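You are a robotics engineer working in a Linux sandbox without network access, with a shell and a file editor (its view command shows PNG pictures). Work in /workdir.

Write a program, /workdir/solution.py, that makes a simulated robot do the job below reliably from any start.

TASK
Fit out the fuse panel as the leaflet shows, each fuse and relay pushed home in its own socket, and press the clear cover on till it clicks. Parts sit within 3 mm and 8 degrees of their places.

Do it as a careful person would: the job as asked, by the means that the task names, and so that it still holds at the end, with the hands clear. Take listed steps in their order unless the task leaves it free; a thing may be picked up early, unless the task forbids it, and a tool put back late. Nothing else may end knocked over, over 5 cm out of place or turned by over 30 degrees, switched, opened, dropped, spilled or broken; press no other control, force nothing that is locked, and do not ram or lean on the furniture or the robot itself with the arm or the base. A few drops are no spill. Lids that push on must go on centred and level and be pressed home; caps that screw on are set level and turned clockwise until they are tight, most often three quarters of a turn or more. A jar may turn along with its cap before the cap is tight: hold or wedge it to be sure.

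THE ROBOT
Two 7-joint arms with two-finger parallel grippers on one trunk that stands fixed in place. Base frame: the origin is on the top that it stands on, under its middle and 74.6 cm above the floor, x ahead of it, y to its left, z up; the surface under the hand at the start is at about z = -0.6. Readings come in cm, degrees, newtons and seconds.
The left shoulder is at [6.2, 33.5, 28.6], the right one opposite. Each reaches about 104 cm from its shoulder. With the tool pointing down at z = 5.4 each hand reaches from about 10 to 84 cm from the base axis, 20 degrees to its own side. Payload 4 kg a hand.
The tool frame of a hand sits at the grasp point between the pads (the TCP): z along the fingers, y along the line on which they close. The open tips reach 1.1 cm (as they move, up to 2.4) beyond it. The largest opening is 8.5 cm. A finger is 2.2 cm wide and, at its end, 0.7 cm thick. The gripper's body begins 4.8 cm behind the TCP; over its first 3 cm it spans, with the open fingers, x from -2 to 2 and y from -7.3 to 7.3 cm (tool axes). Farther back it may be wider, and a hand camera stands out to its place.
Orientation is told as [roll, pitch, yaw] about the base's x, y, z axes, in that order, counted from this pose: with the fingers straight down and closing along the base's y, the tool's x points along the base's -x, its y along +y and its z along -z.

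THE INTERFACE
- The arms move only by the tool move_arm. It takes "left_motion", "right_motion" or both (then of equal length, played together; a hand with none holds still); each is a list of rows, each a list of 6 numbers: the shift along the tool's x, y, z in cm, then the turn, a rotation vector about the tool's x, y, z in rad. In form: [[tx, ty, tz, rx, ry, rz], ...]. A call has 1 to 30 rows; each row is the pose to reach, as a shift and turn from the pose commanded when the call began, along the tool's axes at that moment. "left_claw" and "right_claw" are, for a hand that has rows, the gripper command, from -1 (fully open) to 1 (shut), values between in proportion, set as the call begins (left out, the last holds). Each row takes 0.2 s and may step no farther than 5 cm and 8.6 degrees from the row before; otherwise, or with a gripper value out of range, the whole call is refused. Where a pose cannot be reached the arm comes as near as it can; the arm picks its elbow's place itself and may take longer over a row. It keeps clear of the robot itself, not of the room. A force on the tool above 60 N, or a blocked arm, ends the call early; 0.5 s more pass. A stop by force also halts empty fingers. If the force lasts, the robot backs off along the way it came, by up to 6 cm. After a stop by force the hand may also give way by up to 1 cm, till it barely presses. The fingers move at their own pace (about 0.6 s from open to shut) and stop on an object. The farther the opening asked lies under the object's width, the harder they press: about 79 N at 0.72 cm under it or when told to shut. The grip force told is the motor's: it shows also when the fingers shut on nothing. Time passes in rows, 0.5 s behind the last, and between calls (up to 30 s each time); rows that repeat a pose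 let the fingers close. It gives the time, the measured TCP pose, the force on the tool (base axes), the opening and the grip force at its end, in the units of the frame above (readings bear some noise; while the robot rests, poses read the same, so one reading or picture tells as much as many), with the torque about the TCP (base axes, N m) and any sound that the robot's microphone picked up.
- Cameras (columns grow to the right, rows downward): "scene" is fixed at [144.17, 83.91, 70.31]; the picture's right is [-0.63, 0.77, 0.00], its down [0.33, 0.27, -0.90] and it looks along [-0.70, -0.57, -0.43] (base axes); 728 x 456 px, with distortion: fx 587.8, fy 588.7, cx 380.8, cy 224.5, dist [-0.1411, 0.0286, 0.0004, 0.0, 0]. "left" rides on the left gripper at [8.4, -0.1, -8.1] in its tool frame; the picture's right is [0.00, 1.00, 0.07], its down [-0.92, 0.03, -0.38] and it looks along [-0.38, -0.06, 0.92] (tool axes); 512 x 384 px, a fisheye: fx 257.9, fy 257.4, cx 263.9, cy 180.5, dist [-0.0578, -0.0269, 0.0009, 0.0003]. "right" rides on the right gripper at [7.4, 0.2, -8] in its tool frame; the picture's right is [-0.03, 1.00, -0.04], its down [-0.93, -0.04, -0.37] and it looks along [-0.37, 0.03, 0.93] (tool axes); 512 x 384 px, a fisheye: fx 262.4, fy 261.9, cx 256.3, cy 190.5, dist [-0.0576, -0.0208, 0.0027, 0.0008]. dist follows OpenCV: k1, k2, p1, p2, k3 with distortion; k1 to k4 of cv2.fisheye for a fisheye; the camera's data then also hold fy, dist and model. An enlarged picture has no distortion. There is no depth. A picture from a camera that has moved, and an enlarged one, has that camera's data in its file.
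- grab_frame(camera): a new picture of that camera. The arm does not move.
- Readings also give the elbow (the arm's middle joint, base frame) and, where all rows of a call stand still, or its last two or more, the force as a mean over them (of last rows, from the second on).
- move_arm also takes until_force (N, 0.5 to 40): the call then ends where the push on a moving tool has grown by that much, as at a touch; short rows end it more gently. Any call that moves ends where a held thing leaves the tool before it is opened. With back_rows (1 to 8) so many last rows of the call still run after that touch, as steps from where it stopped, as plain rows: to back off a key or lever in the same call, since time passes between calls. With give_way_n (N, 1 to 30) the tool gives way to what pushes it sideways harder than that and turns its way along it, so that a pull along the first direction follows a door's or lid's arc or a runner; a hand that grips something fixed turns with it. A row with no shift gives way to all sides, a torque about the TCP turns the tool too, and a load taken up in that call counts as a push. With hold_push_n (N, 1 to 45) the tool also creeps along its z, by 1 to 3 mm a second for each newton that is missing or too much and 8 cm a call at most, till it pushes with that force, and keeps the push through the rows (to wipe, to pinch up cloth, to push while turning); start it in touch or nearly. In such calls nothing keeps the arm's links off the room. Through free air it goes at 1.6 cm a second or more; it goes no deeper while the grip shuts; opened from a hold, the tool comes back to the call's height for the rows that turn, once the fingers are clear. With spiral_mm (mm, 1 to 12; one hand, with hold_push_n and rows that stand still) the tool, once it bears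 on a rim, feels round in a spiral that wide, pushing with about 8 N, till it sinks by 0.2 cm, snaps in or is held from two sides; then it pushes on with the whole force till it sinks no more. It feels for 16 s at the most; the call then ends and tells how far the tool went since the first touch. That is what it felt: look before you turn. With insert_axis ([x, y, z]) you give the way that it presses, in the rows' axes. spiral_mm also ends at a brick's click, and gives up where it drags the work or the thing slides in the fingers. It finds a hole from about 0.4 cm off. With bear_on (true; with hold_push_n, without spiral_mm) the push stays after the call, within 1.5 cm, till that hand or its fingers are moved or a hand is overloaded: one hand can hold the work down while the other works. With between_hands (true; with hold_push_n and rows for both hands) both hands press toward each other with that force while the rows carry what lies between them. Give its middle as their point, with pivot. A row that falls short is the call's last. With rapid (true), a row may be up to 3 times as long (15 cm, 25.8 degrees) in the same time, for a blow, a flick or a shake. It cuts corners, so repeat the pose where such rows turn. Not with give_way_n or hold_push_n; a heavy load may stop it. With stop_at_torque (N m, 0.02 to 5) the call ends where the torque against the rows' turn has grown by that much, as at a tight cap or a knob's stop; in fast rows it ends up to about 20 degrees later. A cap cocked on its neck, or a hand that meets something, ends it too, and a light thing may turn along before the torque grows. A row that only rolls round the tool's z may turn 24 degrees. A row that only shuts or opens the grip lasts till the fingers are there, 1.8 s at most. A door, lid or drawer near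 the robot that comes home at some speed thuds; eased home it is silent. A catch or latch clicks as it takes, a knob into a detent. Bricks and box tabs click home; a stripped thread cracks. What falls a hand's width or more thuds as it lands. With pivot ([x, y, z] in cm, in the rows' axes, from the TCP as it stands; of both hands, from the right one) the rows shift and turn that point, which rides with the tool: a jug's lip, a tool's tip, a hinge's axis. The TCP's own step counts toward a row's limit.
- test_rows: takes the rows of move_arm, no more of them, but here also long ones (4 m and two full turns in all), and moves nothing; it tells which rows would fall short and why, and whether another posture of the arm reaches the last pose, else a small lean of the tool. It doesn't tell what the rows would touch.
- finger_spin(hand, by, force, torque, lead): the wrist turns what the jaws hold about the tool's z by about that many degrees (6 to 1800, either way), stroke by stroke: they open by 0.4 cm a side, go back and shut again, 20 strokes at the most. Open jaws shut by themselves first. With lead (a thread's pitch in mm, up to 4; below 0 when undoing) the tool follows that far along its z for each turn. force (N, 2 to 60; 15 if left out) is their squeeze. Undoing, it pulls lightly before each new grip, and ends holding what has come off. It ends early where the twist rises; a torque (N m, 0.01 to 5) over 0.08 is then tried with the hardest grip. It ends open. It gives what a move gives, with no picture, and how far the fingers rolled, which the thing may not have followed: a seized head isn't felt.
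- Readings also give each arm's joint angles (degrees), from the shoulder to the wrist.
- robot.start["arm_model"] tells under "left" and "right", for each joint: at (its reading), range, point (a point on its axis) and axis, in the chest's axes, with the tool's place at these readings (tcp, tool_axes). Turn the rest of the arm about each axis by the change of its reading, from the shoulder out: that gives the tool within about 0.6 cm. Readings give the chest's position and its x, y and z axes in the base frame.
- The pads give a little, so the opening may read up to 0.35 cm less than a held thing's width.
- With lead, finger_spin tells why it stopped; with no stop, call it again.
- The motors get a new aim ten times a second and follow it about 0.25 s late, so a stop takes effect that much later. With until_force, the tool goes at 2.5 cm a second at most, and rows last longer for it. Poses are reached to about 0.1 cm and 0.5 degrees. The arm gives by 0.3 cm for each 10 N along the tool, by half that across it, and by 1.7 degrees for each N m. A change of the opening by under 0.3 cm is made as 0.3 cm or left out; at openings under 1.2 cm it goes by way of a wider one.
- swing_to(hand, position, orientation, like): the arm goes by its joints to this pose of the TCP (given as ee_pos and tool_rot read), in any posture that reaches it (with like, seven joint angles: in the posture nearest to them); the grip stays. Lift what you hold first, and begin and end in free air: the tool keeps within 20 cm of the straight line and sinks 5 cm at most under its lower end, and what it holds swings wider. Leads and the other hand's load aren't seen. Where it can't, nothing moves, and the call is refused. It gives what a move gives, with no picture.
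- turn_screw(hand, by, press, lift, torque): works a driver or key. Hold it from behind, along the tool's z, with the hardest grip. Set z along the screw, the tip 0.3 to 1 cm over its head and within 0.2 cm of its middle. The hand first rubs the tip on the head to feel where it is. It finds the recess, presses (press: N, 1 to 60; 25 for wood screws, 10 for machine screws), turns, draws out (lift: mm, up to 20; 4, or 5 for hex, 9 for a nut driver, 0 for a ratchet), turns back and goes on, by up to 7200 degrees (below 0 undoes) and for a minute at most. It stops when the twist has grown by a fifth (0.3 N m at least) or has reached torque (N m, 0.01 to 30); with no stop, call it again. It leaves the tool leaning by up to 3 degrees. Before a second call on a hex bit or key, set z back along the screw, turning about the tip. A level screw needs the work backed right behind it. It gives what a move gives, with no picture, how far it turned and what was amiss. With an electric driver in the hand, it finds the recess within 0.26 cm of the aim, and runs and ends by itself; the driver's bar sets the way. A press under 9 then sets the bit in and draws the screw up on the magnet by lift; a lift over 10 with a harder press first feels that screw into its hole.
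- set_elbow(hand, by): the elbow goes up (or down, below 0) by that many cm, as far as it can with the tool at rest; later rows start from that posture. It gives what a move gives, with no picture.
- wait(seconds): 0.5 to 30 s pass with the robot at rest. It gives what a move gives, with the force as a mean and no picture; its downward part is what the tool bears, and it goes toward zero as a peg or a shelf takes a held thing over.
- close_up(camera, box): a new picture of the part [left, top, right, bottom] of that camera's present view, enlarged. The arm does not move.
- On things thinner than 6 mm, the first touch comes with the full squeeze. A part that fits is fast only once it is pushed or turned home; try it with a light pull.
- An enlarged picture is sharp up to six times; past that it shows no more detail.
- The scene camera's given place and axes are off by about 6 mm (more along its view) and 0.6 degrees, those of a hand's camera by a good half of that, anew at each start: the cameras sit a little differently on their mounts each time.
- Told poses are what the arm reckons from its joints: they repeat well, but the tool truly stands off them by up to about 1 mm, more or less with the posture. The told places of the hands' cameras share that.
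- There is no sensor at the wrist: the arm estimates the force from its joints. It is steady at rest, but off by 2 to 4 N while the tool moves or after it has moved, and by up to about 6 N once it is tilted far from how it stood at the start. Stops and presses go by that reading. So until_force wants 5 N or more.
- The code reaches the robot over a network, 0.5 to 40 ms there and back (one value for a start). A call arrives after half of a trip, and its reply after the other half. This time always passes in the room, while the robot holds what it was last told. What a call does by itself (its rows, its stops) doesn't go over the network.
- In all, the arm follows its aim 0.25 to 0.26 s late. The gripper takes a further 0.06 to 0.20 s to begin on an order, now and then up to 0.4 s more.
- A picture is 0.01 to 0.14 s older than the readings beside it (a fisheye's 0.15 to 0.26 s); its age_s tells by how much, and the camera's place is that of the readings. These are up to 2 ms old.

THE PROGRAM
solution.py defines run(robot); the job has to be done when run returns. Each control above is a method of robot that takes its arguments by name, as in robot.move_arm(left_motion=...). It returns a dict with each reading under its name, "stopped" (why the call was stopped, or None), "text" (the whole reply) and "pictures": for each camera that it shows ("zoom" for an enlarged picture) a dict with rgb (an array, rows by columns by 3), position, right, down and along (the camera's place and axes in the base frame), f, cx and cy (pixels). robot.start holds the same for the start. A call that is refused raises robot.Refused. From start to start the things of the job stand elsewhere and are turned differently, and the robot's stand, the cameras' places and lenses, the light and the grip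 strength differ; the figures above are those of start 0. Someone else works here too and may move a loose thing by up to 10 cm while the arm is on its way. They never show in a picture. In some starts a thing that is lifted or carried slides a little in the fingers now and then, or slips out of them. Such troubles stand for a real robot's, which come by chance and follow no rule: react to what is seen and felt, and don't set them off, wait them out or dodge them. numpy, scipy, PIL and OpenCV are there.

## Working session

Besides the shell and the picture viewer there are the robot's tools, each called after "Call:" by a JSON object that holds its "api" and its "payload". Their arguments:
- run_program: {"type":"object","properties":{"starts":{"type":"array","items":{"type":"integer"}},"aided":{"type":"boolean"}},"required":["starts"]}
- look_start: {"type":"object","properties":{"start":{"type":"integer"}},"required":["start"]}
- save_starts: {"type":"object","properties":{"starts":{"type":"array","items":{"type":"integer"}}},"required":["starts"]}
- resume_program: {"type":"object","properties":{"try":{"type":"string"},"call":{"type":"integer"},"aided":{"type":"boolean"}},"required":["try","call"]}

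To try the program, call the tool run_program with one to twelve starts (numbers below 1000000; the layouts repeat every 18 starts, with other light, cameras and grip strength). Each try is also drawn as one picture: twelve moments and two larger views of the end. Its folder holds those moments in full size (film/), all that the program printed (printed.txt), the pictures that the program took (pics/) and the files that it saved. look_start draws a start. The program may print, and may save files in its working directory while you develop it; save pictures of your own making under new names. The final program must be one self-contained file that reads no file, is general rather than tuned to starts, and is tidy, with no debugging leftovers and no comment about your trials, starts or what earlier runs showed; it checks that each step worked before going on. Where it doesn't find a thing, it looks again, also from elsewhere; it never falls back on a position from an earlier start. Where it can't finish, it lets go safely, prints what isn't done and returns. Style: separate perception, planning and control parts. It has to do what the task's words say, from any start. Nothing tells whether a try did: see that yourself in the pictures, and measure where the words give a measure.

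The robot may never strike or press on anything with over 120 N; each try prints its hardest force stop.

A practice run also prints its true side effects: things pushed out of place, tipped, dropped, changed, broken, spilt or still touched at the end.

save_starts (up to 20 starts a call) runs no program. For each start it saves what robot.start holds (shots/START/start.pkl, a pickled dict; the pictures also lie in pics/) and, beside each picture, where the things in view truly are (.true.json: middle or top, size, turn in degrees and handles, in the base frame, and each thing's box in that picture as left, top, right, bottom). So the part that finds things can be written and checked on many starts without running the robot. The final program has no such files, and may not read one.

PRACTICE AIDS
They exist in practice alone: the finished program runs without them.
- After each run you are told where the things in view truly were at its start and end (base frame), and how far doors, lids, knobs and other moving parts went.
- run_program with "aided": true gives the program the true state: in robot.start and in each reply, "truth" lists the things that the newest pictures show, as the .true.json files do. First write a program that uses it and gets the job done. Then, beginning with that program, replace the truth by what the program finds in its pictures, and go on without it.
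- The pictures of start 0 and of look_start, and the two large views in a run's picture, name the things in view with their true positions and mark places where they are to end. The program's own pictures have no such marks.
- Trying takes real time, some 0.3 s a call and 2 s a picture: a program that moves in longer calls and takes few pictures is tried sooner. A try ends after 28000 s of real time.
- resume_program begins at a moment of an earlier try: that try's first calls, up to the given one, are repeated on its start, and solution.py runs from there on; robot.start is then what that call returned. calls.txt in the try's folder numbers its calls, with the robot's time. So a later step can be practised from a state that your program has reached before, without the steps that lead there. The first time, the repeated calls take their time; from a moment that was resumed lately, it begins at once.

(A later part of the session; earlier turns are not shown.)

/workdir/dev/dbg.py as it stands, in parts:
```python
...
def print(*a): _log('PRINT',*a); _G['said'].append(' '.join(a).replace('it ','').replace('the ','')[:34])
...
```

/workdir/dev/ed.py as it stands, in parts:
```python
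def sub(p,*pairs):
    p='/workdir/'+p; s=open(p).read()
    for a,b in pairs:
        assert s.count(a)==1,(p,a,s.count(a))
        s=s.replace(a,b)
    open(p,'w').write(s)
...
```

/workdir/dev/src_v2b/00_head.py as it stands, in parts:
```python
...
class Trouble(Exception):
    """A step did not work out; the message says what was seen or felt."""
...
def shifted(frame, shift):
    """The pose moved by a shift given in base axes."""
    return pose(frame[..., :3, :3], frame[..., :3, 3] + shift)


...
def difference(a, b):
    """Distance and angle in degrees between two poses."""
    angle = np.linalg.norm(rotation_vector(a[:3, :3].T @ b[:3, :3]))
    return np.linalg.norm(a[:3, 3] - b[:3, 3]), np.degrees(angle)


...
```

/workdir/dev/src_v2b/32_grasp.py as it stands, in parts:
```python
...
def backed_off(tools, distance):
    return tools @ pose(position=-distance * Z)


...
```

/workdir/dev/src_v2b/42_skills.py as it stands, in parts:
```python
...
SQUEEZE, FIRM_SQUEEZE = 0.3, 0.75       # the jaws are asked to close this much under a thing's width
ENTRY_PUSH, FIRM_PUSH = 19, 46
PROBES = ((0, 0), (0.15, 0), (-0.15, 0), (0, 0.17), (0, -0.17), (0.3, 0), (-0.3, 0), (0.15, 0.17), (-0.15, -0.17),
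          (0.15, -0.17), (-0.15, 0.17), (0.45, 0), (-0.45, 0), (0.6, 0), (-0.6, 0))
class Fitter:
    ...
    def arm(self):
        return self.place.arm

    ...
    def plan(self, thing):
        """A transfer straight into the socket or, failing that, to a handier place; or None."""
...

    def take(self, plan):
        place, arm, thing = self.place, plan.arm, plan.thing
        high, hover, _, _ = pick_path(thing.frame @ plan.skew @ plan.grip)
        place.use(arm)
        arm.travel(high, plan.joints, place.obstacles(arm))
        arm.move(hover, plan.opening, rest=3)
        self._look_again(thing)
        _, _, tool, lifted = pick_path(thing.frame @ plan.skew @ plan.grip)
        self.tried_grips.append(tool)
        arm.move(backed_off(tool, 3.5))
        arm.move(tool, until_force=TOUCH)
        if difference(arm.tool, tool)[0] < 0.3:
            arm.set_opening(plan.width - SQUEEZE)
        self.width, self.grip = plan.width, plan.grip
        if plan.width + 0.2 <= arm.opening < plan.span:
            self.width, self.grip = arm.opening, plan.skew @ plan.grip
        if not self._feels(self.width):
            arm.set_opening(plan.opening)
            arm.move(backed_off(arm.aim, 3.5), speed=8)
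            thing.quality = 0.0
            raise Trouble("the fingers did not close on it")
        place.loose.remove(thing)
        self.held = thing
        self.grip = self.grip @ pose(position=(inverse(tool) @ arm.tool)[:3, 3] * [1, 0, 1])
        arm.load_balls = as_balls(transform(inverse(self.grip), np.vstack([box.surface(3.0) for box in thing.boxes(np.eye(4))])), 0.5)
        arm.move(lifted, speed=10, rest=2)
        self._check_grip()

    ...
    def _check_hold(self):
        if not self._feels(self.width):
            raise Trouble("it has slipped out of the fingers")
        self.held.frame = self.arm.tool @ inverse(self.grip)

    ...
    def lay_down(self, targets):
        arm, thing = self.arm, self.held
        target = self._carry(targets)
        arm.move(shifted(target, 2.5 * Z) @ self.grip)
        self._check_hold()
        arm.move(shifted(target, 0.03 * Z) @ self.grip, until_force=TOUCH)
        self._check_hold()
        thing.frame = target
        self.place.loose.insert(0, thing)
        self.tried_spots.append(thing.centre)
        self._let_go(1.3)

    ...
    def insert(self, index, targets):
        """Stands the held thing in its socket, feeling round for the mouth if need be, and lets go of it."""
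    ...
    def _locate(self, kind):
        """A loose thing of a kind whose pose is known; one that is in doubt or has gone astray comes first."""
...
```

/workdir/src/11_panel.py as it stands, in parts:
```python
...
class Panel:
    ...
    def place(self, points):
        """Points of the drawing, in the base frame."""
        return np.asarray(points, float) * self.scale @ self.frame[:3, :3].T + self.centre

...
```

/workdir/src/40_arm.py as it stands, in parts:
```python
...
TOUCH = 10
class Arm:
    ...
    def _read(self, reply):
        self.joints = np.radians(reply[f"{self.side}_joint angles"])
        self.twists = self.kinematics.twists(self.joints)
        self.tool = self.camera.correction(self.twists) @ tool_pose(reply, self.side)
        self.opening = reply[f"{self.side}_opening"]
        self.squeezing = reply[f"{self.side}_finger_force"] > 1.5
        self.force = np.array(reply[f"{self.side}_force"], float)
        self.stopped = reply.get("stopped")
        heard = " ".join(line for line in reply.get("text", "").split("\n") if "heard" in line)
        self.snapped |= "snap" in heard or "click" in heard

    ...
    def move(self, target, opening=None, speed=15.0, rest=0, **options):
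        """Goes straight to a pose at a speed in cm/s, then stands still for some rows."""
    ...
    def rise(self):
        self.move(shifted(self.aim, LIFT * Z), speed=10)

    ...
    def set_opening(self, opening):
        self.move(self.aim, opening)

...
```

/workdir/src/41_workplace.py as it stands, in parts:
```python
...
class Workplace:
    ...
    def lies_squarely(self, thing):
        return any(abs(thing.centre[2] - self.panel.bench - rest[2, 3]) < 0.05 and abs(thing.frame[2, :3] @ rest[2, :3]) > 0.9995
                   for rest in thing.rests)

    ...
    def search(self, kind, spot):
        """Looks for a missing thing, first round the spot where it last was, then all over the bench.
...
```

```bash
cd /workdir && ls runs | tail -15 && sed -n 1,80p runs/039_start100/log.txt | cut -c1-200
```

```text
036_start406
037_start404
037_start406
039_start100
039_start102
039_start106
039_start403
039_start404
039_start411
039_start420
039_start421
039_start422
039_start423
039_start424
039_start425
1 t=6.2 swing_to right {'position': [44.69, -34.26, 41.53], 'like': [39.43, 7.0, 41.27, 81.33, 3.03, 88.38, 137.07]} -> [44.68, -34.31, 41.54] [-2.1, -8.9, -44.0] F[-0.3, 0.9, 3.3] op 8.53 0.1 q[41, 7
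2 t=8.3 swing_to right {'position': [22.0, -60.0, 42.0], 'like': [26.86, -8.7, 76.54, 87.26, 8.46, 94.76, 140.24]} -> [21.93, -59.99, 41.97] [0.0, 0.1, -90.1] F[-0.4, 0.2, 1.6] op 8.53 0.0 q[27, -9, 7
3 t=11.5 swing_to left {'position': [41.45, 34.38, 34.09], 'like': [0.0, -4.72, 4.85, 106.89, -3.18, 62.69, -150.43]} -> [41.4, 34.36, 34.1] [4.4, -14.8, -23.9] F[0.2, -0.7, 0.2] op 8.53 0.0 q[3, -5, 
4 t=13.9 swing_to left {'position': [40.3, 28.35, 34.14], 'like': [-25.29, -14.71, -34.59, 116.68, 3.67, 49.19, -148.96]} -> [40.32, 28.38, 34.15] [24.1, -15.4, -46.3] F[-0.1, -1.4, 0.1] op 8.53 0.0 q
7 t=19.4 swing_to left {'position': [57.06, 38.01, 31.69], 'like': [-26.47, 32.57, -24.13, 64.66, -1.21, 86.49, -84.21]} -> [57.13, 38.01, 31.62] [0.0, -13.8, -90.0] F[-0.2, -1.4, 0.1] op 8.53 0.1 q[-
10 t=22.8 swing_to left {'position': [57.46, 33.58, 34.07], 'like': [2.13, 33.47, -0.05, 54.63, 4.95, 97.79, -59.12]} -> [57.51, 33.52, 34.07] [-7.6, 1.4, -122.9] F[0.0, -0.8, 0.7] op 8.53 0.1 q[2, 33
11 t=24.0 swing_to left {'position': [58.65, 27.1, 31.88], 'like': [9.86, 35.96, 0.0, 54.36, 6.15, 95.66, -53.76]} -> [58.68, 27.06, 31.87] [-8.5, 1.3, -135.6] F[1.2, -0.4, -0.7] op 8.53 0.1 q[10, 36,
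14 t=27.9 swing_to left {'position': [57.41, 23.43, 35.25], 'like': [21.69, 32.7, -0.9, 57.0, 20.62, 95.72, -22.65]} -> [57.39, 23.44, 35.29] [-20.5, 2.9, -179.2] F[-0.9, -0.8, 0.6] op 8.53 0.0 q[21, 
15 t=30.1 swing_to left {'position': [51.25, 15.03, 33.56], 'like': [38.11, 30.11, 0.0, 67.84, 26.74, 93.19, 7.79]} -> [51.22, 15.0, 33.57] [-25.5, -14.1, 136.3] F[0.3, -1.6, 0.0] op 8.53 0.0 q[37, 30
## calibrated [56.76 32.29  2.32] 0.962 0 [(4, [-0.0, -0.05, -0.04, -0.09, 0.05, -0.16, -0.0])]
18 t=33.9 swing_to left {'position': [43.22, 28.8, 35.77], 'like': [9.89, 13.55, -0.0, 81.96, 4.37, 91.19, 36.41]} -> [43.18, 28.84, 35.8] [0.9, -8.1, 133.5] F[-0.1, -2.1, -0.1] op 8.53 0.1 q[10, 14, 
23 t=38.5 swing_to left {'position': [58.76, 46.26, 31.98], 'like': [-19.23, 14.82, 0.0, 93.38, -12.48, 45.81, 25.96]} -> [58.76, 46.27, 31.95] [0.4, 27.7, -179.7] F[-0.3, -1.8, 0.5] op 8.53 0.0 q[-19
27 t=43.4 swing_to left {'position': [44.99, -3.29, 35.05], 'like': [49.97, 34.17, -0.0, 52.39, 12.48, 97.05, -2.64]} -> [44.95, -3.3, 35.06] [-12.5, -3.0, 134.3] F[0.8, -0.9, 0.0] op 8.53 0.1 q[49, 3
31 t=50.5 swing_to left {'position': [58.1, 32.31, 32.04], 'like': [16.16, 33.59, 0.0, 64.08, 26.82, 90.66, -107.76]} -> [58.08, 32.33, 32.08] [-0.1, 28.1, -89.9] F[0.2, -2.2, 0.7] op 8.53 0.1 q[17, 3
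35 t=54.0 swing_to left {'position': [48.01, 32.07, 34.65], 'like': [-20.18, 22.39, -36.49, 75.92, 15.24, 91.05, -92.35]} -> [48.03, 32.06, 34.69] [-5.4, 2.4, -103.0] F[-0.1, -0.7, -0.5] op 8.53 0.1 q
36 t=56.6 swing_to left {'position': [35.33, 28.37, 35.78], 'like': [-60.42, 10.44, -73.45, 93.9, 3.35, 87.56, -59.76]} -> [35.31, 28.37, 35.81] [-0.8, -8.1, -133.3] F[0.2, -1.4, 0.4] op 8.53 0.0 q[-6
40 t=61.1 swing_to left {'position': [68.18, 35.97, 31.96], 'like': [-21.36, 27.23, -28.58, 78.56, 17.46, 49.7, -9.34]} -> [68.18, 35.92, 31.92] [0.1, 27.7, 180.0] F[1.1, -1.1, -0.2] op 8.53 0.0 q[-20
44 t=64.8 swing_to left {'position': [57.88, 48.55, 34.67], 'like': [-31.46, 14.78, -9.72, 88.72, -12.44, 51.93, 25.74]} -> [57.86, 48.55, 34.71] [3.7, 27.8, -176.4] F[0.7, -1.5, -0.2] op 8.53 0.1 q[-
45 t=66.8 swing_to left {'position': [49.36, 56.56, 32.0], 'like': [-39.37, 10.62, 0.0, 98.89, -22.75, 50.43, 50.95]} -> [49.29, 56.57, 32.03] [0.4, 27.6, -179.6] F[0.6, -0.2, -0.6] op 8.53 0.1 q[-39,
50 t=70.6 swing_to left {'position': [51.91, 36.03, 35.66], 'like': [-9.33, 15.88, 0.0, 79.29, -8.28, 79.08, 55.56]} -> [51.95, 36.0, 35.65] [0.1, 10.0, 134.9] F[0.0, -0.4, 0.2] op 8.53 0.2 q[-11, 16,
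## calibrated [56.76 32.38  2.34] 0.97 0 [(7, [-0.0, 0.01, -0.0, -0.08, 0.11, -0.15, -0.0])]
57 t=76.1 swing_to left {'position': [56.61, 32.33, 14.2], 'like': [0.6, 35.91, 0.0, 87.92, -0.03, 56.18, 47.08]} -> [56.53, 32.33, 14.15] [0.4, -0.1, 132.4] F[-1.0, -1.1, 0.8] op 8.53 0.1 q[-1, 36, -
58 t=77.8 move_arm left {'left_claw': 1.0} -> [56.53, 32.32, 7.34] [0.3, -0.1, 132.4] F[0.4, -0.9, -0.6] op 0.0 16.6 q[0, 42, -2, 92, 1, 47, 46] []
59 t=78.8 move_arm left {} -> [56.56, 32.34, 5.89] [0.3, -0.2, 132.4] F[-0.7, -0.4, 1.0] op 0.0 17.0 q[0, 43, -2, 92, 2, 45, 46] []
60 t=79.5 move_arm left {} -> [56.59, 32.31, 5.71] [0.3, -0.2, 132.4] F[-0.3, -1.2, 0.1] op 0.0 16.9 q[0, 43, -2, 92, 2, 44, 46] []
61 t=80.2 move_arm left {} -> [56.6, 32.31, 5.49] [0.3, -0.2, 132.4] F[1.1, -1.4, 0.3] op 0.0 17.5 q[0, 44, -2, 92, 2, 44, 46] []
62 t=80.9 move_arm left {} -> [56.56, 32.33, 5.29] [0.3, -0.2, 132.4] F[1.7, -1.2, 0.1] op 0.0 16.8 q[0, 44, -2, 93, 2, 44, 46] []
63 t=81.7 move_arm left {} -> [56.66, 32.34, 5.09] [0.3, -0.1, 132.4] F[0.2, -1.5, 1.3] op 0.0 17.0 q[0, 44, -2, 92, 2, 44, 46] []
64 t=82.5 move_arm left {} -> [56.58, 32.39, 4.8] [0.3, -0.1, 132.4] F[0.9, -2.1, 1.2] op 0.0 16.7 q[0, 44, -2, 93, 2, 43, 46] []
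65 t=83.3 move_arm left {} -> [56.64, 32.35, 4.7] [0.2, -0.1, 132.4] F[-0.9, -2.1, 4.2] op 0.0 17.0 q[0, 44, -2, 93, 2, 43, 46] []
66 t=84.0 move_arm left {} -> [56.64, 32.36, 4.7] [0.2, -0.1, 132.4] F[-2.5, -2.1, 9.0] op 0.0 16.8 q[0, 44, -2, 93, 2, 43, 46] []
67 t=84.7 move_arm left {} -> [56.63, 32.35, 4.7] [0.1, 0.0, 132.4] F[-1.9, -1.9, 11.9] op 0.0 17.0 q[0, 44, -2, 93, 2, 43, 46] []
68 t=85.5 move_arm left {} -> [56.64, 32.35, 4.7] [0.3, -0.2, 132.4] F[0.1, -2.3, 2.1] op 0.0 16.8 q[0, 44, -2, 93, 2, 43, 46] []
## press -0.5 11.9 False
69 t=87.0 move_arm left {} -> [56.65, 32.3, 13.76] [0.2, -0.1, 132.4] F[0.8, -1.3, -0.6] op 0.0 17.3 q[0, 36, -1, 88, 1, 56, 46] []
70 t=88.3 move_arm left {'left_claw': -1.0} -> [56.64, 32.32, 13.72] [0.3, -0.1, 132.4] F[0.7, -1.5, -1.2] op 8.53 0.1 q[0, 36, -1, 88, 1, 56, 46] []
## calibrated [56.76 32.38  2.33] 0.97 1 [(7, [-0.0, 0.01, -0.0, -0.08, 0.11, -0.15, -0.0])]
71 t=125.3 swing_to left {'position': [48.04, 25.57, 16.41], 'like': [-7.24, 18.93, -0.0, 123.19, -50.32, 31.69, -78.48]} -> [48.03, 25.6, 16.37] [0.7, -28.5, -52.2] F[0.7, -1.2, -0.2] op 8.53 0.2 q[-
74 t=130.8 swing_to left {'position': [46.44, 15.49, 13.57], 'like': [52.75, 32.23, 22.06, 103.77, 12.74, 47.88, -128.95]} -> [46.48, 15.5, 13.51] [9.5, 18.7, -91.8] F[0.1, -1.5, 0.2] op 8.53 0.1 q[52
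75 t=132.8 swing_to left {'position': [42.21, 10.49, 9.01], 'like': [75.36, 48.41, 20.24, 105.16, 38.66, 53.77, -141.79]} -> [42.22, 10.45, 8.99] [2.5, 48.8, -126.4] F[0.2, -1.5, -1.2] op 8.53 0.1 q[7
78 t=137.7 swing_to left {'position': [50.48, 18.45, 14.39], 'like': [25.4, 47.48, 3.76, 70.1, 6.27, 85.7, -92.41]} -> [50.51, 18.46, 14.42] [-23.4, 9.1, -113.6] F[-0.3, -2.5, -0.7] op 8.53 0.1 q[26, 
79 t=140.0 swing_to left {'position': [56.54, 21.69, 16.03], 'like': [-1.47, 57.57, -17.45, 50.01, -1.05, 98.92, -60.65]} -> [56.54, 21.66, 16.02] [-14.8, -26.1, -127.3] F[0.1, -2.0, -0.5] op 8.53 0.1
## inspect fan q0.64 3 [50.7 21.7  0.9] vs fan d[-0.05  0.17  0.02] tilt 92/90 0.0
82 t=147.5 swing_to left {'position': [53.66, 5.12, 9.13], 'like': [53.57, 52.42, 0.0, 86.04, 52.65, 63.14, -91.88]} -> [53.64, 5.14, 9.11] [-34.3, 32.8, 174.0] F[0.3, -1.4, -0.6] op 8.53 0.1 q[54, 52
85 t=152.9 swing_to left {'position': [62.83, 8.34, 15.52], 'like': [28.79, 64.11, 0.0, 29.5, 11.22, 100.3, -24.05]} -> [62.86, 8.37, 15.53] [-16.3, -8.0, 177.4] F[0.0, -1.0, 0.4] op 8.53 0.1 q[29, 64
## inspect pump q0.74 2 [64.3 13.3  0.2] vs horn d[ 0.01 -0.    0.16] tilt 90/90 0.41
88 t=157.9 swing_to left {'position': [78.13, 26.52, 14.45], 'like': [5.41, 59.35, 0.0, 39.91, 0.98, 70.77, -5.59]} -> [78.11, 26.6, 14.47] [0.1, 9.6, -179.8] F[-0.6, -1.0, -1.0] op 8.53 0.1 q[5, 59, 
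91 t=160.9 swing_to left {'position': [78.1, 32.66, 13.46], 'like': [-19.49, 61.44, -16.94, 49.0, -20.85, 62.91, -24.07]} -> [78.06, 32.69, 13.42] [33.3, -10.5, -138.2] F[-0.7, -1.1, 0.1] op 8.53 0.1 
## inspect 20 A q0.80 2 [84.1 27.3 -0.5] vs twenty d[ 0.04  0.14 -0.14] tilt 90/90 0.0
94 t=165.5 swing_to left {'position': [75.9, 33.17, 11.91], 'like': [-11.4, 52.33, -14.68, 64.42, 2.33, 47.19, -3.39]} -> [75.87, 33.13, 11.95] [10.9, 16.1, -172.4] F[0.1, -2.3, -0.1] op 8.53 0.1 q[-1
95 t=169.4 swing_to left {'position': [59.26, 38.72, 13.29], 'like': [5.36, 30.52, -0.0, 113.64, 65.93, 22.27, 20.79]} -> [59.3, 38.7, 13.3] [-29.1, -16.0, 98.8] F[0.4, -0.8, -0.8] op 8.53 0.0 q[6, 31
98 t=174.5 swing_to left {'position': [66.0, 35.35, 14.78], 'like': [-1.15, 55.36, -17.82, 52.32, 29.58, 85.05, -11.98]} -> [66.03, 35.32, 14.78] [-15.8, -8.0, 177.0] F[-0.6, -1.0, 1.0] op 8.53 0.0 q[
## inspect 20 A q0.78 2 [67.6 40.4 -0.5] vs twenty d[ 0.04 -0.02  0.15] tilt 90/90 0.0
101 t=180.7 swing_to left {'position': [72.23, 49.83, 11.24], 'like': [-4.46, 45.71, -0.0, 90.05, 63.68, 24.84, -8.54]} -> [72.26, 49.84, 11.27] [-38.6, 4.2, 136.9] F[1.0, -1.5, 0.2] op 8.53 0.0 q[-5,
104 t=184.7 swing_to left {'position': [76.42, 47.75, 13.01], 'like': [-8.51, 58.93, -17.29, 50.89, 42.55, 66.04, -13.17]} -> [76.47, 47.76, 13.03] [-24.3, 8.9, 175.9] F[-0.4, -1.2, -0.3] op 8.53 0.2 
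## inspect 20 A q0.68 2 [82.5 54.5 -0.5] vs twenty d[ 0.04  0.05 -0.19] tilt 90/90 0.0
107 t=190.3 swing_to left {'position': [74.32, 60.15, 14.26], 'like': [-25.03, 57.86, 0.0, 44.74, -8.64, 63.99, -17.44]} -> [74.27, 60.22, 14.35] [12.2, 9.5, -133.7] F[0.8, -1.1, 0.5] op 8.53 0.0 q[-2
110 t=193.6 swing_to left {'position': [72.49, 63.15, 13.6], 'like': [-36.53, 55.48, 0.0, 59.32, -37.57, 53.75, -29.85]} -> [72.5, 63.2, 13.57] [32.2, -11.6, -97.3] F[-0.6, -1.3, -0.9] op 8.53 0.0 q[-
## inspect 40 A q0.80 2 [80.4 62.7 -0.5] vs forty d[ 0.04  0.18 -0.15] tilt 90/90 0.0
113 t=198.0 swing_to left {'position': [58.75, 66.74, 15.12], 'like': [-41.18, 55.44, 0.0, 49.2, -17.54, 81.61, -1.71]} -> [58.75, 66.74, 15.2] [16.9, -7.2, -134.5] F[-0.8, -1.2, -0.2] op 8.53 0.0 q[-
116 t=204.3 swing_to left {'position': [60.63, 61.23, 15.07], 'like': [-14.41, 38.84, 23.18, 86.35, -25.68, 41.25, -88.74]} -> [60.62, 61.19, 15.0] [16.5, -7.2, -44.3] F[0.2, -0.7, -0.9] op 8.53 0.0 q
## inspect 50 A q0.76 2 [62.6 65.  -0.5] vs fifty d[ 0.04 -0.04 -0.23] tilt 90/90 0.0
119 t=210.4 swing_to left {'position': [20.57, 20.84, 12.57], 'like': [28.43, 27.89, 16.94, 126.31, -22.09, 62.81, -30.56]} -> [20.57, 20.78, 12.53] [-17.6, -31.1, -138.9] F[1.0, -1.9, 0.6] op 8.53 0.
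120 t=217.5 swing_to left {'position': [12.88, 13.63, 13.2], 'like': [71.91, 32.2, -28.07, 121.03, 26.32, 69.12, 96.8]} -> [12.85, 13.64, 13.17] [36.1, 4.6, -34.1] F[0.0, -2.6, 0.9] op 8.53 0.0 q[71, 
123 t=220.9 swing_to left {'position': [21.58, 18.15, 13.71], 'like': [48.3, 31.42, -0.0, 113.97, 3.76, 70.73, 86.03]} -> [21.64, 18.16, 13.67] [36.0, -4.4, 42.0] F[-1.1, -1.9, 0.3] op 8.53 0.0 q[49, 
126 t=233.2 swing_to left {'position': [25.28, 25.92, 11.65], 'like': [-3.61, 32.28, -0.0, 121.72, -17.21, 62.53, -121.07]} -> [25.26, 25.91, 11.65] [-36.7, 11.6, -46.0] F[-1.1, -1.2, -0.2] op 8.53 0.
## inspect pump q0.67 3 [14.2 23.1  0.2] vs pump d[ 0.02 -0.02  0.03] tilt 90/90 -0.38
## stock 17 [56.76 32.38  2.33] 42.4 0.97 -0.97 50 20 30 60 40 20 30 40 20 50 30 60 pump fan horn fan cover
## plan pump [14.2 23.1  0.2] left relocate y tilt 40 skew 0 cost 11
129 t=245.2 swing_to left {'position': [24.25, 22.68, 13.33], 'like': [37.62, 32.53, 43.17, 123.62, -30.5, 72.05, -157.07]} -> [24.25, 22.69, 13.29] [-10.8, 33.5, 1.7] F[-1.1, -2.3, -0.5] op 8.53 0.1 
130 t=246.3 swing_to left {'position': [19.27, 23.93, 11.37], 'like': [43.52, 40.32, 49.12, 126.9, -30.87, 73.01, -158.35]} -> [19.24, 23.98, 11.38] [-0.2, 40.0, 9.8] F[0.9, -1.0, 0.2] op 8.53 0.1 q[4
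131 t=247.8 move_arm left {'left_claw': 0.06} -> [19.23, 23.94, 7.41] [-0.1, 40.2, 10.1] F[0.0, -1.7, 0.2] op 4.0 0.1 q[41, 46, 46, 130, -36, 67, -154] []
## look pump q0.70 dtip[ 0.02  0.   -0.09] rot[-0.6 -0.1  0. ] vs pump d[ 0.01 -0.04  0.12] tilt 90/90
133 t=248.8 move_arm left {} -> [17.13, 23.55, 4.75] [-0.1, 40.2, 9.6] F[-0.1, -2.1, 1.0] op 4.0 0.1 q[41, 50, 42, 133, -42, 62, -150] []
134 t=250.8 move_arm left {'until_force': 10} -> [14.85, 23.22, 2.0] [0.0, 40.1, 9.6] F[-0.9, -1.6, 0.0] op 4.0 0.0 q[40, 54, 38, 137, -48, 56, -144] []
135 t=251.7 move_arm left {'left_claw': 0.43} -> [14.85, 23.21, 2.11] [0.0, 40.1, 9.6] F[-0.8, -1.7, 0.9] op 2.73 6.1 q[40, 54, 39, 137, -48, 56, -144] []
136 t=253.6 move_arm left {} -> [14.89, 23.2, 11.02] [-0.1, 40.2, 9.6] F[-1.3, -1.5, -0.7] op 2.73 5.5 q[48, 38, 49, 136, -33, 67, -158] []
## hand pump q0.82 dtip[-0.02  0.04 -0.04] rot[ 0.1 -0.  -0. ] vs pump d[0.02 0.   0.1 ] tilt 90/90
138 t=256.9 swing_to left {'position': [35.93, 18.07, 14.0], 'like': [59.32, 38.97, 24.8, 99.65, 7.3, 72.19, -127.99]} -> [35.89, 18.06, 13.97] [-10.8, 34.3, -94.9] F[0.5, -1.4, -0.3] op 2.73 5.9 q[60
139 t=258.6 swing_to left {'position': [53.27, 10.81, 11.06], 'like': [57.67, 49.59, 19.72, 85.21, 27.81, 60.2, -119.97]} -> [53.3, 10.75, 10.97] [-0.2, 40.0, -120.2] F[0.6, -2.1, -1.5] op 2.73 5.6 q[
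```

```bash
cd /workdir && grep -n -B7 "did not close" runs/039_start100/log.txt | cut -c1-190 | head -90; grep -c "" runs/039_start100/log.txt
```

```text
227-282 t=534.6 swing_to left {'position': [51.32, 6.79, 9.8], 'like': [3.73, 59.64, -0.0, 75.64, -48.01, 81.26, 140.39]} -> [51.3, 6.78, 9.81] [0.3, 54.9, 60.4] F[-0.3, -1.9, -0.8] op 3.69 
228-283 t=536.1 move_arm left {'left_claw': 0.15} -> [51.29, 6.75, 5.76] [0.0, 55.3, 60.0] F[-0.8, -0.7, -0.1] op 3.69 0.1 q[2, 64, -4, 76, -46, 77, 142] []
229-## look fan q0.70 dtip[ 0.03 -0.   -0.02] rot[-0.  -1.5 -0. ] vs fan d[-0.13 -0.02 -0.11] tilt 90/90
230-285 t=537.2 move_arm left {} -> [50.03, 4.37, 4.83] [-0.1, 55.7, 61.2] F[2.1, 0.6, 17.1] op 3.81 0.4 q[3, 64, -5, 79, -48, 72, 143] []
231-286 t=538.3 move_arm left {'until_force': 10} -> [49.73, 4.0, 4.38] [0.1, 55.8, 61.5] F[0.1, -1.5, 1.9] op 3.72 0.0 q[4, 64, -6, 80, -48, 72, 143] ["stopped in row 1 (left hand): the for
232-287 t=539.0 move_arm left {'left_claw': 0.15} -> [49.73, 4.03, 4.38] [0.1, 55.8, 61.5] F[-0.2, -1.7, 2.0] op 3.69 0.1 q[4, 64, -6, 80, -48, 72, 143] []
233-288 t=540.1 move_arm left {} -> [51.1, 6.61, 6.32] [0.0, 55.7, 61.4] F[0.1, -1.4, -1.6] op 3.69 0.1 q[1, 63, -5, 78, -46, 75, 142] []
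234:## PRINT fan: the fingers did not close on it
--
241-297 t=559.1 swing_to left {'position': [50.79, 6.05, 10.9], 'like': [-2.11, 54.27, -18.54, 79.82, -29.71, 66.83, 125.42]} -> [50.85, 6.06, 10.89] [0.0, 45.4, 60.1] F[-0.5, -0.8, -2.0] op
242-298 t=560.6 move_arm left {'left_claw': 0.15} -> [50.75, 6.03, 6.89] [0.1, 45.3, 60.0] F[-0.4, -1.4, -0.6] op 3.69 0.2 q[-2, 59, -19, 80, -29, 63, 128] []
243-## look fan q0.69 dtip[0.02 0.   0.02] rot[ 0.  -0.3  0. ] vs fan d[ 0.11  0.02 -0.08] tilt 90/90
244-300 t=561.6 move_arm left {} -> [49.54, 3.92, 4.59] [0.2, 45.4, 60.0] F[0.1, -2.0, 2.2] op 3.72 0.4 q[-1, 60, -20, 82, -30, 59, 128] []
245-301 t=562.8 move_arm left {'until_force': 10} -> [49.54, 3.8, 4.57] [0.4, 45.3, 60.3] F[-0.9, -0.1, 1.6] op 3.72 0.6 q[-1, 61, -20, 82, -30, 59, 128] ["stopped in row 1 (left hand): the 
246-302 t=563.5 move_arm left {'left_claw': 0.15} -> [49.54, 3.8, 4.58] [0.2, 45.4, 60.1] F[-0.4, -1.6, 2.8] op 3.69 0.1 q[-1, 61, -20, 82, -30, 58, 128] []
247-303 t=564.7 move_arm left {} -> [50.81, 5.99, 6.84] [0.0, 45.3, 60.0] F[0.2, -0.8, 0.2] op 3.69 0.1 q[-3, 59, -20, 80, -28, 63, 127] []
248:## PRINT fan: the fingers did not close on it
--
255-314 t=588.9 swing_to left {'position': [51.6, 7.53, 8.5], 'like': [0.53, 66.89, 0.0, 71.74, -52.74, 88.14, 144.56]} -> [51.56, 7.55, 8.49] [0.6, 65.0, 61.4] F[-0.7, -1.0, -1.2] op 3.69 0
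256-315 t=590.5 move_arm left {'left_claw': 0.15} -> [51.63, 7.5, 4.86] [0.8, 65.3, 61.5] F[-1.7, 0.1, 5.7] op 3.72 1.0 q[-1, 71, -4, 70, -50, 85, 145] []
257-## look fan q0.75 dtip[0.07 0.01 0.05] rot[ 0.1 -1.   0. ] vs fan d[ 0.11  0.02 -0.11] tilt 90/90
258-317 t=591.5 move_arm left {} -> [50.53, 4.81, 4.75] [0.5, 66.3, 60.0] F[0.6, 4.4, 30.3] op 3.88 2.6 q[2, 72, -4, 71, -52, 84, 145] []
259-318 t=592.8 move_arm left {'until_force': 10} -> [50.2, 4.27, 4.75] [0.4, 66.7, 59.7] F[0.0, -1.0, 2.1] op 3.75 0.1 q[2, 72, -5, 71, -52, 84, 145] ["stopped in row 1 (left hand): the for
260-319 t=594.2 move_arm left {'left_claw': 0.15} -> [50.23, 4.31, 4.83] [1.1, 66.7, 60.4] F[0.5, -1.6, 3.5] op 3.69 0.0 q[2, 72, -5, 71, -52, 84, 145] []
261-320 t=595.3 move_arm left {} -> [51.9, 7.08, 6.09] [1.0, 66.5, 60.3] F[-0.6, -2.6, -0.6] op 3.69 0.0 q[-1, 71, -4, 68, -50, 88, 143] []
262:## PRINT fan: the fingers did not close on it
--
289-359 t=665.5 swing_to left {'position': [43.09, -1.5, 10.32], 'like': [95.99, 52.18, 39.2, 104.18, 34.02, 37.5, -119.96]} -> [43.08, -1.52, 10.36] [-0.3, 50.0, -157.3] F[1.1, -1.9, -0.9] 
290-360 t=667.1 move_arm left {'left_claw': 0.15} -> [43.1, -1.46, 6.3] [-0.2, 49.9, -157.1] F[0.3, -2.8, -0.2] op 3.6 0.0 q[96, 58, 40, 104, 32, 33, -122] []
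291-## look fan q0.72 dtip[ 0.04  0.02 -0.01] rot[ 0.1 -0.7 -0. ] vs fan d[-0.01  0.02  0.09] tilt 90/90
292-362 t=668.1 move_arm left {} -> [45.62, -0.37, 5.08] [-1.0, 50.5, -158.1] F[-4.6, -1.2, 21.2] op 3.81 3.1 q[93, 60, 41, 104, 34, 30, -122] []
293-363 t=670.1 move_arm left {'until_force': 10} -> [47.15, 0.01, 3.19] [-0.8, 49.6, -158.2] F[-0.8, -1.7, 4.0] op 4.53 0.5 q[91, 62, 41, 104, 34, 27, -122] ["stopped in row 2 (left hand): 
294-364 t=670.8 move_arm left {'left_claw': 0.15} -> [47.14, 0.01, 3.19] [-0.6, 49.7, -158.0] F[-1.1, -2.1, 3.9] op 4.53 0.9 q[91, 63, 41, 104, 34, 26, -122] []
295-365 t=672.4 move_arm left {} -> [44.57, -0.93, 5.28] [-0.6, 49.7, -158.2] F[-0.2, -1.1, -1.0] op 3.69 0.1 q[94, 59, 40, 104, 33, 30, -122] []
296:## PRINT fan: the fingers did not close on it
--
303-376 t=697.6 swing_to left {'position': [41.71, -1.8, 8.31], 'like': [78.28, 57.5, -0.0, 103.71, -106.32, -69.09, 19.98]} -> [41.71, -1.79, 8.31] [-0.6, 64.8, -160.2] F[-0.4, -2.9, -0.5] 
304-377 t=699.2 move_arm left {'left_claw': 0.15} -> [41.8, -1.82, 4.73] [-1.1, 65.4, -160.4] F[-1.4, -0.4, 9.1] op 3.72 0.8 q[78, 63, 0, 102, -105, -69, 17] []
305-## look fan q0.69 dtip[-0.02  0.   -0.  ] rot[-0.  -0.1  0. ] vs fan d[0.02 0.02 0.12] tilt 90/90
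306-379 t=700.4 move_arm left {} -> [44.66, -0.75, 4.54] [-0.7, 66.6, -160.0] F[-9.5, 1.7, 43.1] op 4.12 6.9 q[75, 64, 2, 102, -102, -68, 16] []
307-380 t=702.0 move_arm left {'until_force': 10} -> [46.05, -0.56, 4.64] [-0.3, 67.5, -160.3] F[0.3, -3.3, 3.7] op 3.81 0.0 q[75, 64, 3, 102, -100, -67, 15] ["stopped in row 2 (left hand): 
308-381 t=703.3 move_arm left {'left_claw': 0.15} -> [46.04, -0.56, 4.66] [-0.3, 67.3, -160.4] F[-1.1, -3.3, 3.8] op 3.72 0.2 q[75, 64, 3, 102, -100, -67, 15] []
309-382 t=704.4 move_arm left {} -> [42.98, -1.63, 5.77] [-0.1, 66.9, -159.9] F[-0.8, -1.6, -0.4] op 3.6 0.1 q[77, 62, 1, 102, -104, -69, 16] []
310:## PRINT fan: the fingers did not close on it
--
316-392 t=729.0 swing_to left {'position': [45.29, 0.23, 10.77], 'like': [48.33, 42.12, -22.59, 113.79, -94.22, -57.64, 35.34]} -> [45.28, 0.25, 10.75] [-0.2, 44.8, -170.5] F[0.0, -1.7, -0.1
317-393 t=730.5 move_arm left {'left_claw': 0.15} -> [45.26, 0.27, 6.73] [-0.1, 44.8, -170.4] F[-1.0, -1.5, 0.6] op 3.6 0.0 q[50, 48, -20, 114, -89, -56, 28] []
318-## look fan q0.61 dtip[ 0.16  0.   -0.2 ] rot[ 0.  -3.3 -0. ] vs fan d[0.1  0.02 0.32] tilt 90/90
319-395 t=731.6 move_arm left {} -> [47.96, 0.72, 5.13] [-0.4, 45.3, -173.5] F[-3.0, -1.2, 13.7] op 3.72 1.5 q[48, 50, -17, 115, -82, -53, 26] []
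320-396 t=732.7 move_arm left {'until_force': 10} -> [48.29, 0.71, 5.17] [-0.3, 45.8, -173.7] F[-1.0, -1.9, 2.6] op 3.69 0.0 q[48, 50, -17, 115, -81, -53, 26] ["stopped in row 1 (left hand):
321-397 t=733.4 move_arm left {'left_claw': 0.15} -> [48.29, 0.7, 5.17] [-0.3, 45.8, -173.7] F[-1.3, -1.9, 2.5] op 3.69 0.0 q[48, 50, -17, 115, -81, -53, 26] []
322-398 t=734.5 move_arm left {} -> [45.78, 0.47, 7.52] [-0.3, 45.7, -173.7] F[-0.5, -1.3, -0.8] op 3.69 0.2 q[50, 46, -18, 117, -86, -55, 28] []
323:## PRINT fan: the fingers did not close on it
--
671-712 t=1254.7 swing_to left {'position': [50.52, 5.95, 10.53], 'like': [54.07, 54.18, 0.0, 78.36, 42.06, 74.6, -135.68]} -> [50.56, 5.94, 10.57] [-0.3, 45.2, -120.0] F[-1.4, -1.8, 0.2] op
672-713 t=1256.3 move_arm left {'left_claw': 0.03} -> [50.54, 5.95, 6.55] [-0.3, 45.2, -120.0] F[-0.5, -2.9, 0.6] op 4.19 0.1 q[55, 58, 3, 79, 41, 71, -137] []
673-## look 30 A q0.78 dtip[0.  0.1 0. ] rot[ 0.1 -0.   0. ] vs thirty d[0.04 0.   0.13] tilt 90/90
674-715 t=1257.3 move_arm left {} -> [51.71, 7.99, 5.09] [-0.6, 45.4, -120.1] F[-4.9, -4.4, 18.7] op 4.4 3.6 q[53, 58, 3, 81, 43, 68, -138] []
675-716 t=1259.2 move_arm left {'until_force': 10} -> [52.49, 9.25, 3.02] [-0.3, 44.6, -119.8] F[-1.0, -2.7, 3.1] op 4.99 1.0 q[52, 60, 4, 82, 43, 64, -138] ["stopped in row 2 (left hand): t
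676-717 t=1260.0 move_arm left {'left_claw': 0.03} -> [52.49, 9.24, 3.04] [-0.2, 44.7, -119.7] F[-1.0, -2.7, 2.9] op 4.99 0.9 q[52, 60, 4, 82, 43, 64, -139] []
677-718 t=1261.1 move_arm left {} -> [51.24, 7.16, 5.34] [-0.3, 44.7, -119.9] F[-1.2, -1.4, 1.2] op 4.31 0.4 q[54, 58, 3, 80, 42, 68, -137] []
678:## PRINT 30 A: the fingers did not close on it
--
685-727 t=1276.4 swing_to left {'position': [52.96, 4.71, 10.0], 'like': [51.4, 67.68, 0.0, 51.24, 37.53, 95.72, -135.84]} -> [53.02, 4.69, 10.0] [-0.1, 50.0, -103.6] F[-1.1, -2.3, 0.2] op 4
686-728 t=1277.9 move_arm left {'left_claw': 0.03} -> [52.98, 4.74, 6.03] [-0.1, 50.0, -103.5] F[-0.9, -2.8, 1.2] op 4.15 0.0 q[52, 70, 3, 53, 35, 92, -137] []
687-## look 30 A q0.77 dtip[0.   0.02 0.01] rot[-0.1 -0.   0. ] vs thirty d[0.04 0.03 0.11] tilt 90/90
688-730 t=1278.9 move_arm left {} -> [53.64, 6.96, 5.06] [-0.4, 50.2, -103.5] F[-5.2, -6.3, 22.0] op 4.4 3.8 q[50, 70, 3, 56, 36, 88, -138] []
689-731 t=1280.0 move_arm left {'until_force': 10} -> [53.82, 7.2, 5.04] [-0.4, 50.3, -103.4] F[1.3, -2.9, 3.3] op 4.25 0.1 q[50, 69, 4, 57, 36, 88, -137] ["stopped in row 1 (left hand): the
690-732 t=1281.2 move_arm left {'left_claw': 0.03} -> [53.63, 7.22, 5.11] [-0.7, 50.5, -103.7] F[-2.1, -2.3, 5.5] op 4.25 0.8 q[51, 70, 4, 57, 36, 89, -137] []
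691-733 t=1282.3 move_arm left {} -> [53.02, 4.61, 7.19] [-0.5, 50.4, -103.6] F[-0.4, -2.7, 0.2] op 4.19 0.0 q[52, 70, 4, 52, 35, 93, -136] []
692:## PRINT 30 A: the fingers did not close on it
--
699-742 t=1297.2 swing_to left {'position': [54.61, 4.96, 10.52], 'like': [53.04, 67.99, 16.19, 46.25, 20.63, 94.4, -128.35]} -> [54.65, 4.97, 10.56] [-0.1, 45.1, -98.2] F[-1.2, -1.8, 1.2] o
700-743 t=1298.7 move_arm left {'left_claw': 0.03} -> [54.63, 4.95, 6.5] [-0.2, 45.1, -98.2] F[-0.6, -2.2, -0.2] op 4.19 0.1 q[54, 71, 18, 48, 18, 91, -129] []
701-## look 30 A q0.78 dtip[0.   0.02 0.03] rot[-0.2 -0.   0. ] vs thirty d[0.04 0.05 0.15] tilt 90/90
702-745 t=1299.8 move_arm left {} -> [55.07, 7.0, 5.14] [-0.2, 45.0, -98.2] F[-2.2, -6.1, 18.5] op 4.31 3.1 q[53, 70, 18, 52, 19, 87, -130] []
703-746 t=1301.9 move_arm left {'until_force': 10} -> [55.27, 8.93, 3.03] [-0.4, 44.7, -98.7] F[-1.3, -3.0, 4.8] op 4.99 0.6 q[52, 70, 18, 57, 19, 82, -130] ["stopped in row 2 (left hand): t
704-747 t=1302.6 move_arm left {'left_claw': 0.03} -> [55.27, 8.91, 3.06] [-0.3, 44.7, -98.7] F[-1.2, -3.2, 4.8] op 4.99 0.3 q[52, 70, 18, 57, 19, 81, -130] []
705-748 t=1304.3 move_arm left {} -> [54.92, 6.5, 5.27] [-0.5, 44.7, -98.8] F[-1.0, -2.0, 0.8] op 4.15 0.2 q[53, 70, 18, 52, 18, 87, -129] []
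706:## PRINT 30 A: the fingers did not close on it
--
713-757 t=1318.7 swing_to left {'position': [55.71, 3.92, 9.99], 'like': [51.96, 65.89, -0.0, 55.56, 42.45, 88.54, -131.23]} -> [55.74, 3.92, 10.0] [-0.4, 50.0, -113.9] F[-0.7, -2.3, 0.2] op
714-758 t=1320.2 move_arm left {'left_claw': 0.03} -> [55.71, 3.94, 6.01] [-0.4, 50.0, -113.9] F[-0.9, -2.4, 0.3] op 4.15 0.0 q[53, 68, 3, 57, 40, 85, -132] []
715-## look 30 A q0.77 dtip[0.   0.   0.03] rot[-0.1 -0.   0. ] vs thirty d[0.04 0.05 0.1 ] tilt 90/90
716-760 t=1321.3 move_arm left {} -> [56.86, 6.08, 5.04] [-0.5, 50.3, -113.8] F[-3.9, -5.0, 20.1] op 4.37 3.0 q[51, 68, 4, 59, 41, 82, -132] []
717-761 t=1322.5 move_arm left {'until_force': 10} -> [57.03, 6.52, 4.93] [-0.8, 50.7, -113.9] F[-0.6, -2.3, 3.1] op 4.28 0.1 q[51, 69, 4, 59, 41, 82, -132] ["stopped in row 1 (left hand): t
718-762 t=1323.2 move_arm left {'left_claw': 0.03} -> [57.07, 6.5, 5.0] [-0.8, 50.7, -113.9] F[-0.4, -2.5, 3.6] op 4.25 0.1 q[51, 69, 4, 59, 41, 82, -132] []
719-763 t=1324.8 move_arm left {} -> [55.94, 4.06, 7.08] [-1.0, 50.6, -114.0] F[-1.5, -1.4, -0.2] op 4.19 0.0 q[53, 68, 4, 55, 40, 86, -131] []
720:## PRINT 30 A: the fingers did not close on it
--
1380
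```

```bash
cd /workdir && for d in runs/039_*; do python - "$d" <<'P'
import re,sys,numpy as np
L=open(sys.argv[1]+'/log.txt').read().split('\n')
f=[];sl=0
for i,l in enumerate(L):
    if l.startswith('## hand') :
        m=re.search(r'op ([\d.]+) ([\d.]+)',L[i-1])
        if m: f.append(float(m.group(2)))
    if 'slipped out' in l and 'PRINT' in l: sl+=1
print(sys.argv[1],len(f),np.percentile(f,[10,50,90]).round(1),'slips',sl)
P
done
```

```text
runs/039_start100 44 [4.3 5.2 6.1] slips 3
runs/039_start102 51 [14.7 17.3 20. ] slips 0
runs/039_start106 43 [16.7 18.4 19.5] slips 0
runs/039_start403 52 [17.8 18.3 18.9] slips 0
runs/039_start404 44 [17.9 18.5 19. ] slips 0
runs/039_start411 45 [25.6 27.1 32.9] slips 0
runs/039_start420 49 [15.9 16.4 16.9] slips 2
runs/039_start421 47 [14.4 15.2 18.2] slips 0
runs/039_start422 43 [17.  17.4 18. ] slips 0
runs/039_start423 46 [16.8 17.7 18.1] slips 0
runs/039_start424 48 [17.6 18.8 21.3] slips 0
runs/039_start425 45 [18.1 18.7 19.1] slips 0
```

```bash
cd /workdir && cp -r src dev/src_v3a && cat > dev/e.py <<'P'
from ed import *
sub('src/40_arm.py',
("""        self.squeezing = reply[f"{self.side}_finger_force"] > 1.5
""","""        self.grip_force = reply[f"{self.side}_finger_force"]
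        self.squeezing = self.grip_force > 1.5
"""))
sub('src/42_skills.py',
("""ENTRY_PUSH, FIRM_PUSH = 19, 46
""","""LEAST_GRIP_FORCE = 10
ENTRY_PUSH, FIRM_PUSH = 19, 46
"""),
("""    def take(self, plan):
""","""    def _check_way(self, goal):
        \"\"\"A hand that is held up well before its goal may have met the cover, which hardly shows from close by.\"\"\"
        if difference(self.arm.tool, goal)[0] > 1.5:
            self.arm.rise()
            for cover in [thing for thing in self.place.loose if thing.kind == "cover" and self.place.lies_squarely(thing)]:
                cover.quality = 0.0
                self._locate("cover")
            raise Trouble("something is in the hand's way")

    def take(self, plan):
"""),
("""        arm.move(hover, plan.opening, rest=3)
""","""        arm.move(hover, plan.opening, rest=3, until_force=TOUCH)
        self._check_way(hover)
"""),
("""        arm.move(backed_off(tool, 3.5))
        arm.move(tool, until_force=TOUCH)
        if difference(arm.tool, tool)[0] < 0.3:
            arm.set_opening(plan.width - SQUEEZE)
""","""        for goal in (backed_off(tool, 3.5), tool):
            arm.move(goal, until_force=TOUCH)
            self._check_way(tool if arm.stopped else goal)
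        if difference(arm.tool, tool)[0] < 0.3:
            arm.set_opening(plan.width - SQUEEZE)
            if arm.squeezing and arm.grip_force < LEAST_GRIP_FORCE:
                arm.set_opening(plan.width - FIRM_SQUEEZE)
"""),
("""        arm.move(shifted(target, 2.5 * Z) @ self.grip)
        self._check_hold()
        arm.move(shifted(target, 0.03 * Z) @ self.grip, until_force=TOUCH)
        self._check_hold()
        thing.frame = target
        self.place.loose.insert(0, thing)
        self.tried_spots.append(thing.centre)
""","""        self.tried_spots.append(target[:3, 3])
        goal = shifted(target, 0.03 * Z) @ self.grip
        self._check_hold()
        arm.move(goal, until_force=TOUCH)
        self._check_hold()
        self._check_way(goal)
        thing.frame = target
        self.place.loose.insert(0, thing)
"""))
P
(cd dev && python e.py) && sed -n 130,250p src/32_grasp.py; grep -n "def centre" -A3 src/13_shape.py
```

```text
def plan_placings(arm, grip, width, targets, boxes):
    """Yields those of the target poses that suit a thing in the hand, best first, each with the posture above it."""
    paths = place_path(targets @ grip)
    places = best_postures(arm.kinematics, paths, np.zeros(len(paths)), arm.joints, boxes,
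                           lambda k: is_clear(shifted(paths[k], 0.4 * Z), [width], boxes))
    return ((targets[k], joints[0]) for _, k, joints in places)


def free_spots(thing, carrier, fitter, panel, clutter, shunned):
    """The best free spots on the bench for one arm to lay a thing down and another to take it, with their costs."""
    spots = panel.place(grid(range(-45, 46, 4), range(-30, 31, 4), [-PANEL_HEIGHT]))
    spots = spots[gaps(clutter, as_balls(spots, thing.radius + 2.0)) > 0]
    reaches = np.array([norm((spots - arm.kinematics.shoulder)[:, :2]) for arm in (carrier, fitter)])
    costs = 0.08 * norm(spots - thing.centre) + 0.05 * norm(spots - panel.centre)
    costs += 0.5 * np.maximum(np.abs(reaches - [[50], [60]]) - 18, 0).sum(0)
    costs += sum(4.0 * (norm(spots - spot) < 9) for spot in shunned)
    return [(spots[k], costs[k]) for k in costs.argsort()[:24]]


def all_round(rest, spot):
    return pose(turn(Z, np.arange(0, 360, 30)), spot) @ rest


def inserting_grips(arm, thing, seats, boxes):
    """The ways in which a thing can lie in the open so that an arm can insert it, each with its best grip and width."""
    bench, found = [Box.between(np.eye(4), (-99, -99, -9), (99, 99, 0.05))], []
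    for rest in thing.rests:
        tools, costs, holds = [], [], []
        for way, width, way_cost in zip(*grip_ways(thing, rest, True)):
            at_pick = roomy_grips(*grips_along(thing, way), rest, pick_path, [width, width + 1.3], bench)
            for seat in seats:
                grips, grip_costs = roomy_grips(*at_pick, seat, place_path, [width, width + RELEASE_GAP], boxes)
                if len(grips):
                    tools.append(seat @ grips[0])
                    costs.append(way_cost + grip_costs[0])
                    holds.append((rest, grips[0], width))
        best = best_postures(arm.kinematics, place_path(np.reshape(tools, (-1, 4, 4))), costs, None, boxes)
        found += [holds[k] for _, k, _ in itertools.islice(best, 1)]
    return found


def handy_poses(holds, spots, fitter, boxes):
    """Poses in which a thing can lie at the spots so that an arm can take it with one of its inserting grips."""
    options = [(frame, grip, width, cost) for rest, grip, width in holds for spot, cost in spots for frame in all_round(rest, spot)]
    if not options:
        return np.zeros((0, 4, 4))
    frames, grips, widths, costs = (np.array(column) for column in zip(*options))
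    paths = pick_path(shifted(frames @ grips, 0.2 * Z))
    handy = best_postures(fitter.kinematics, paths[:, ::2], costs, None, boxes,
                          lambda k: is_clear(paths[k], [widths[k] + 2.5], boxes))
    return both_ways_round([frames[k] for _, k, _ in itertools.islice(handy, 14)])


def poses_as_held(thing, spots):
    """Poses in which a thing just touches the bench at the spots, tilted as it is."""
    axes = thing.frame[:3, :3]
    rest = pose(axes, -(thing.skin() @ axes[2]).min() * Z)
    return np.reshape([all_round(rest, spot) for spot, _ in spots[:8]], (-1, 4, 4))


def touch_poses(leans_deg, yaws_deg):
    """Tool poses in which the shut fingertips touch the origin from above, and their costs."""
    sides = leaning(leans_deg, 12)
    tilts = rotation(unit(np.cross(Z, sides)) * np.arccos(sides[:, 2:]))
    axes = (tilts[:, None] @ turn(Z, yaws_deg) @ TOOL_DOWN).reshape(-1, 3, 3)
    corners = grid((-1.1, 1.1), (-0.68, 0.68), [fingertip(0)]) @ np.swapaxes(axes, 1, 2)
    lowest = corners[..., 2:] < corners[..., 2:].min(1, keepdims=True) + 1e-3
    costs = 0.8 * np.degrees(np.arccos(np.minimum(-axes[:, 2, 2], 1))) + 6 / lowest.sum(1).ravel()
    return pose(axes, -(corners * lowest).sum(1) / lowest.sum(1)), costs


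def plan_press(arm, top, boxes):
    """The tool's pose with the fingertips on the origin of a frame, and the posture above that; or None."""
    tools, costs = touch_poses((0, 8, 15, 22), (0, 90, 180, 270))
    paths = place_path(top @ tools)
    presses = best_postures(arm.kinematics, paths, costs + 3 * np.abs(tools[:, 0, 0]), arm.joints, boxes,
                            lambda k: is_clear(paths[k], [0.0], boxes))
    return next(((paths[k, 1], joints[0]) for _, k, joints in presses), None)


def drag_touches(points, bench, tools, ways):
    """Yields places (tools, ways, 3) for the fingertips to shift a thing from, best first, and whether they bear on it.

    They are low behind it, high behind it, and on its top.
    """
    middle, top = points.mean(0), points[:, 2].max()
    for height in (max(bench + 0.3, middle[2] - 0.2), max(bench + 0.3, top - 0.6)):
        foot = np.r_[middle[:2], height]
        skins = transform(shifted(tools, foot), gripper_skin(0.0)[:, :3])
        fronts = np.where(skins[..., 2:] < top + 0.2, skins @ ways.T, -np.inf).max(1)
        yield foot - (fronts - (points[points[:, 2] > height - 0.3] @ ways.T).min(0) + 0.35)[..., None] * ways, False
    for ahead in (-0.5, 0.4):
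        yield np.r_[points[points[:, 2] > top - 0.2, :2].mean(0), top] + ahead * ways, True


def plan_drag(arm, thing, panel, boxes, clutter, shunned):
    """How the shut fingertips can shift a thing over the bench to where there is more room, or None.

    Returns the path, its first posture and whether they bear on the thing.
    """
    points = transform(thing.frame, thing.skin())
    ways = turn(Z, np.arange(0, 360, 30)) @ panel.frame[:3, 0]
    swept = points + np.multiply.outer(np.linspace(1, DRAG, 6), ways)[..., None, :]
    gains = 4 * gaps(clutter, as_balls(thing.centre + DRAG * ways + 10 * Z), 12) + 4 * DRAG * ways @ unit(panel.centre - thing.centre)
    gains[gaps(clutter, as_balls(swept)).min((0, 2)) < gaps(clutter, as_balls(points), 0.6).min() - 0.3] = -np.inf
    ways, gains = ways[gains > gains.max() - 30], gains[gains > gains.max() - 30]
    tools, costs = touch_poses((0, 12, 24, 35, 46, 57), np.arange(0, 360, 45))
    for (touches, bearing), aside in itertools.product(drag_touches(points, panel.bench, tools, ways), (0, 0.6, -0.6)):
        starts = shifted(tools[:, None], touches + aside * np.cross(Z, ways))
        paths = np.concatenate([place_path(starts), place_path(shifted(starts, DRAG * ways))[:, :, ::-1]], 2).reshape(-1, 4, 4, 4)

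        def is_free(k):
            return all(difference(paths[k, 1], tool)[0] > 0.5 for tool in shunned) and is_clear(paths[k], [0.0], boxes)

        for _, k, joints in best_postures(arm.kinematics, paths[:, :3], (0.3 * costs[:, None] - gains).ravel(), arm.joints, boxes, is_free):
            return paths[k], joints[0], bearing
    return None
33:    def centre(self):
34-        return self.frame[:3, 3]
35-
36-    def seat(self, socket, depth):
```

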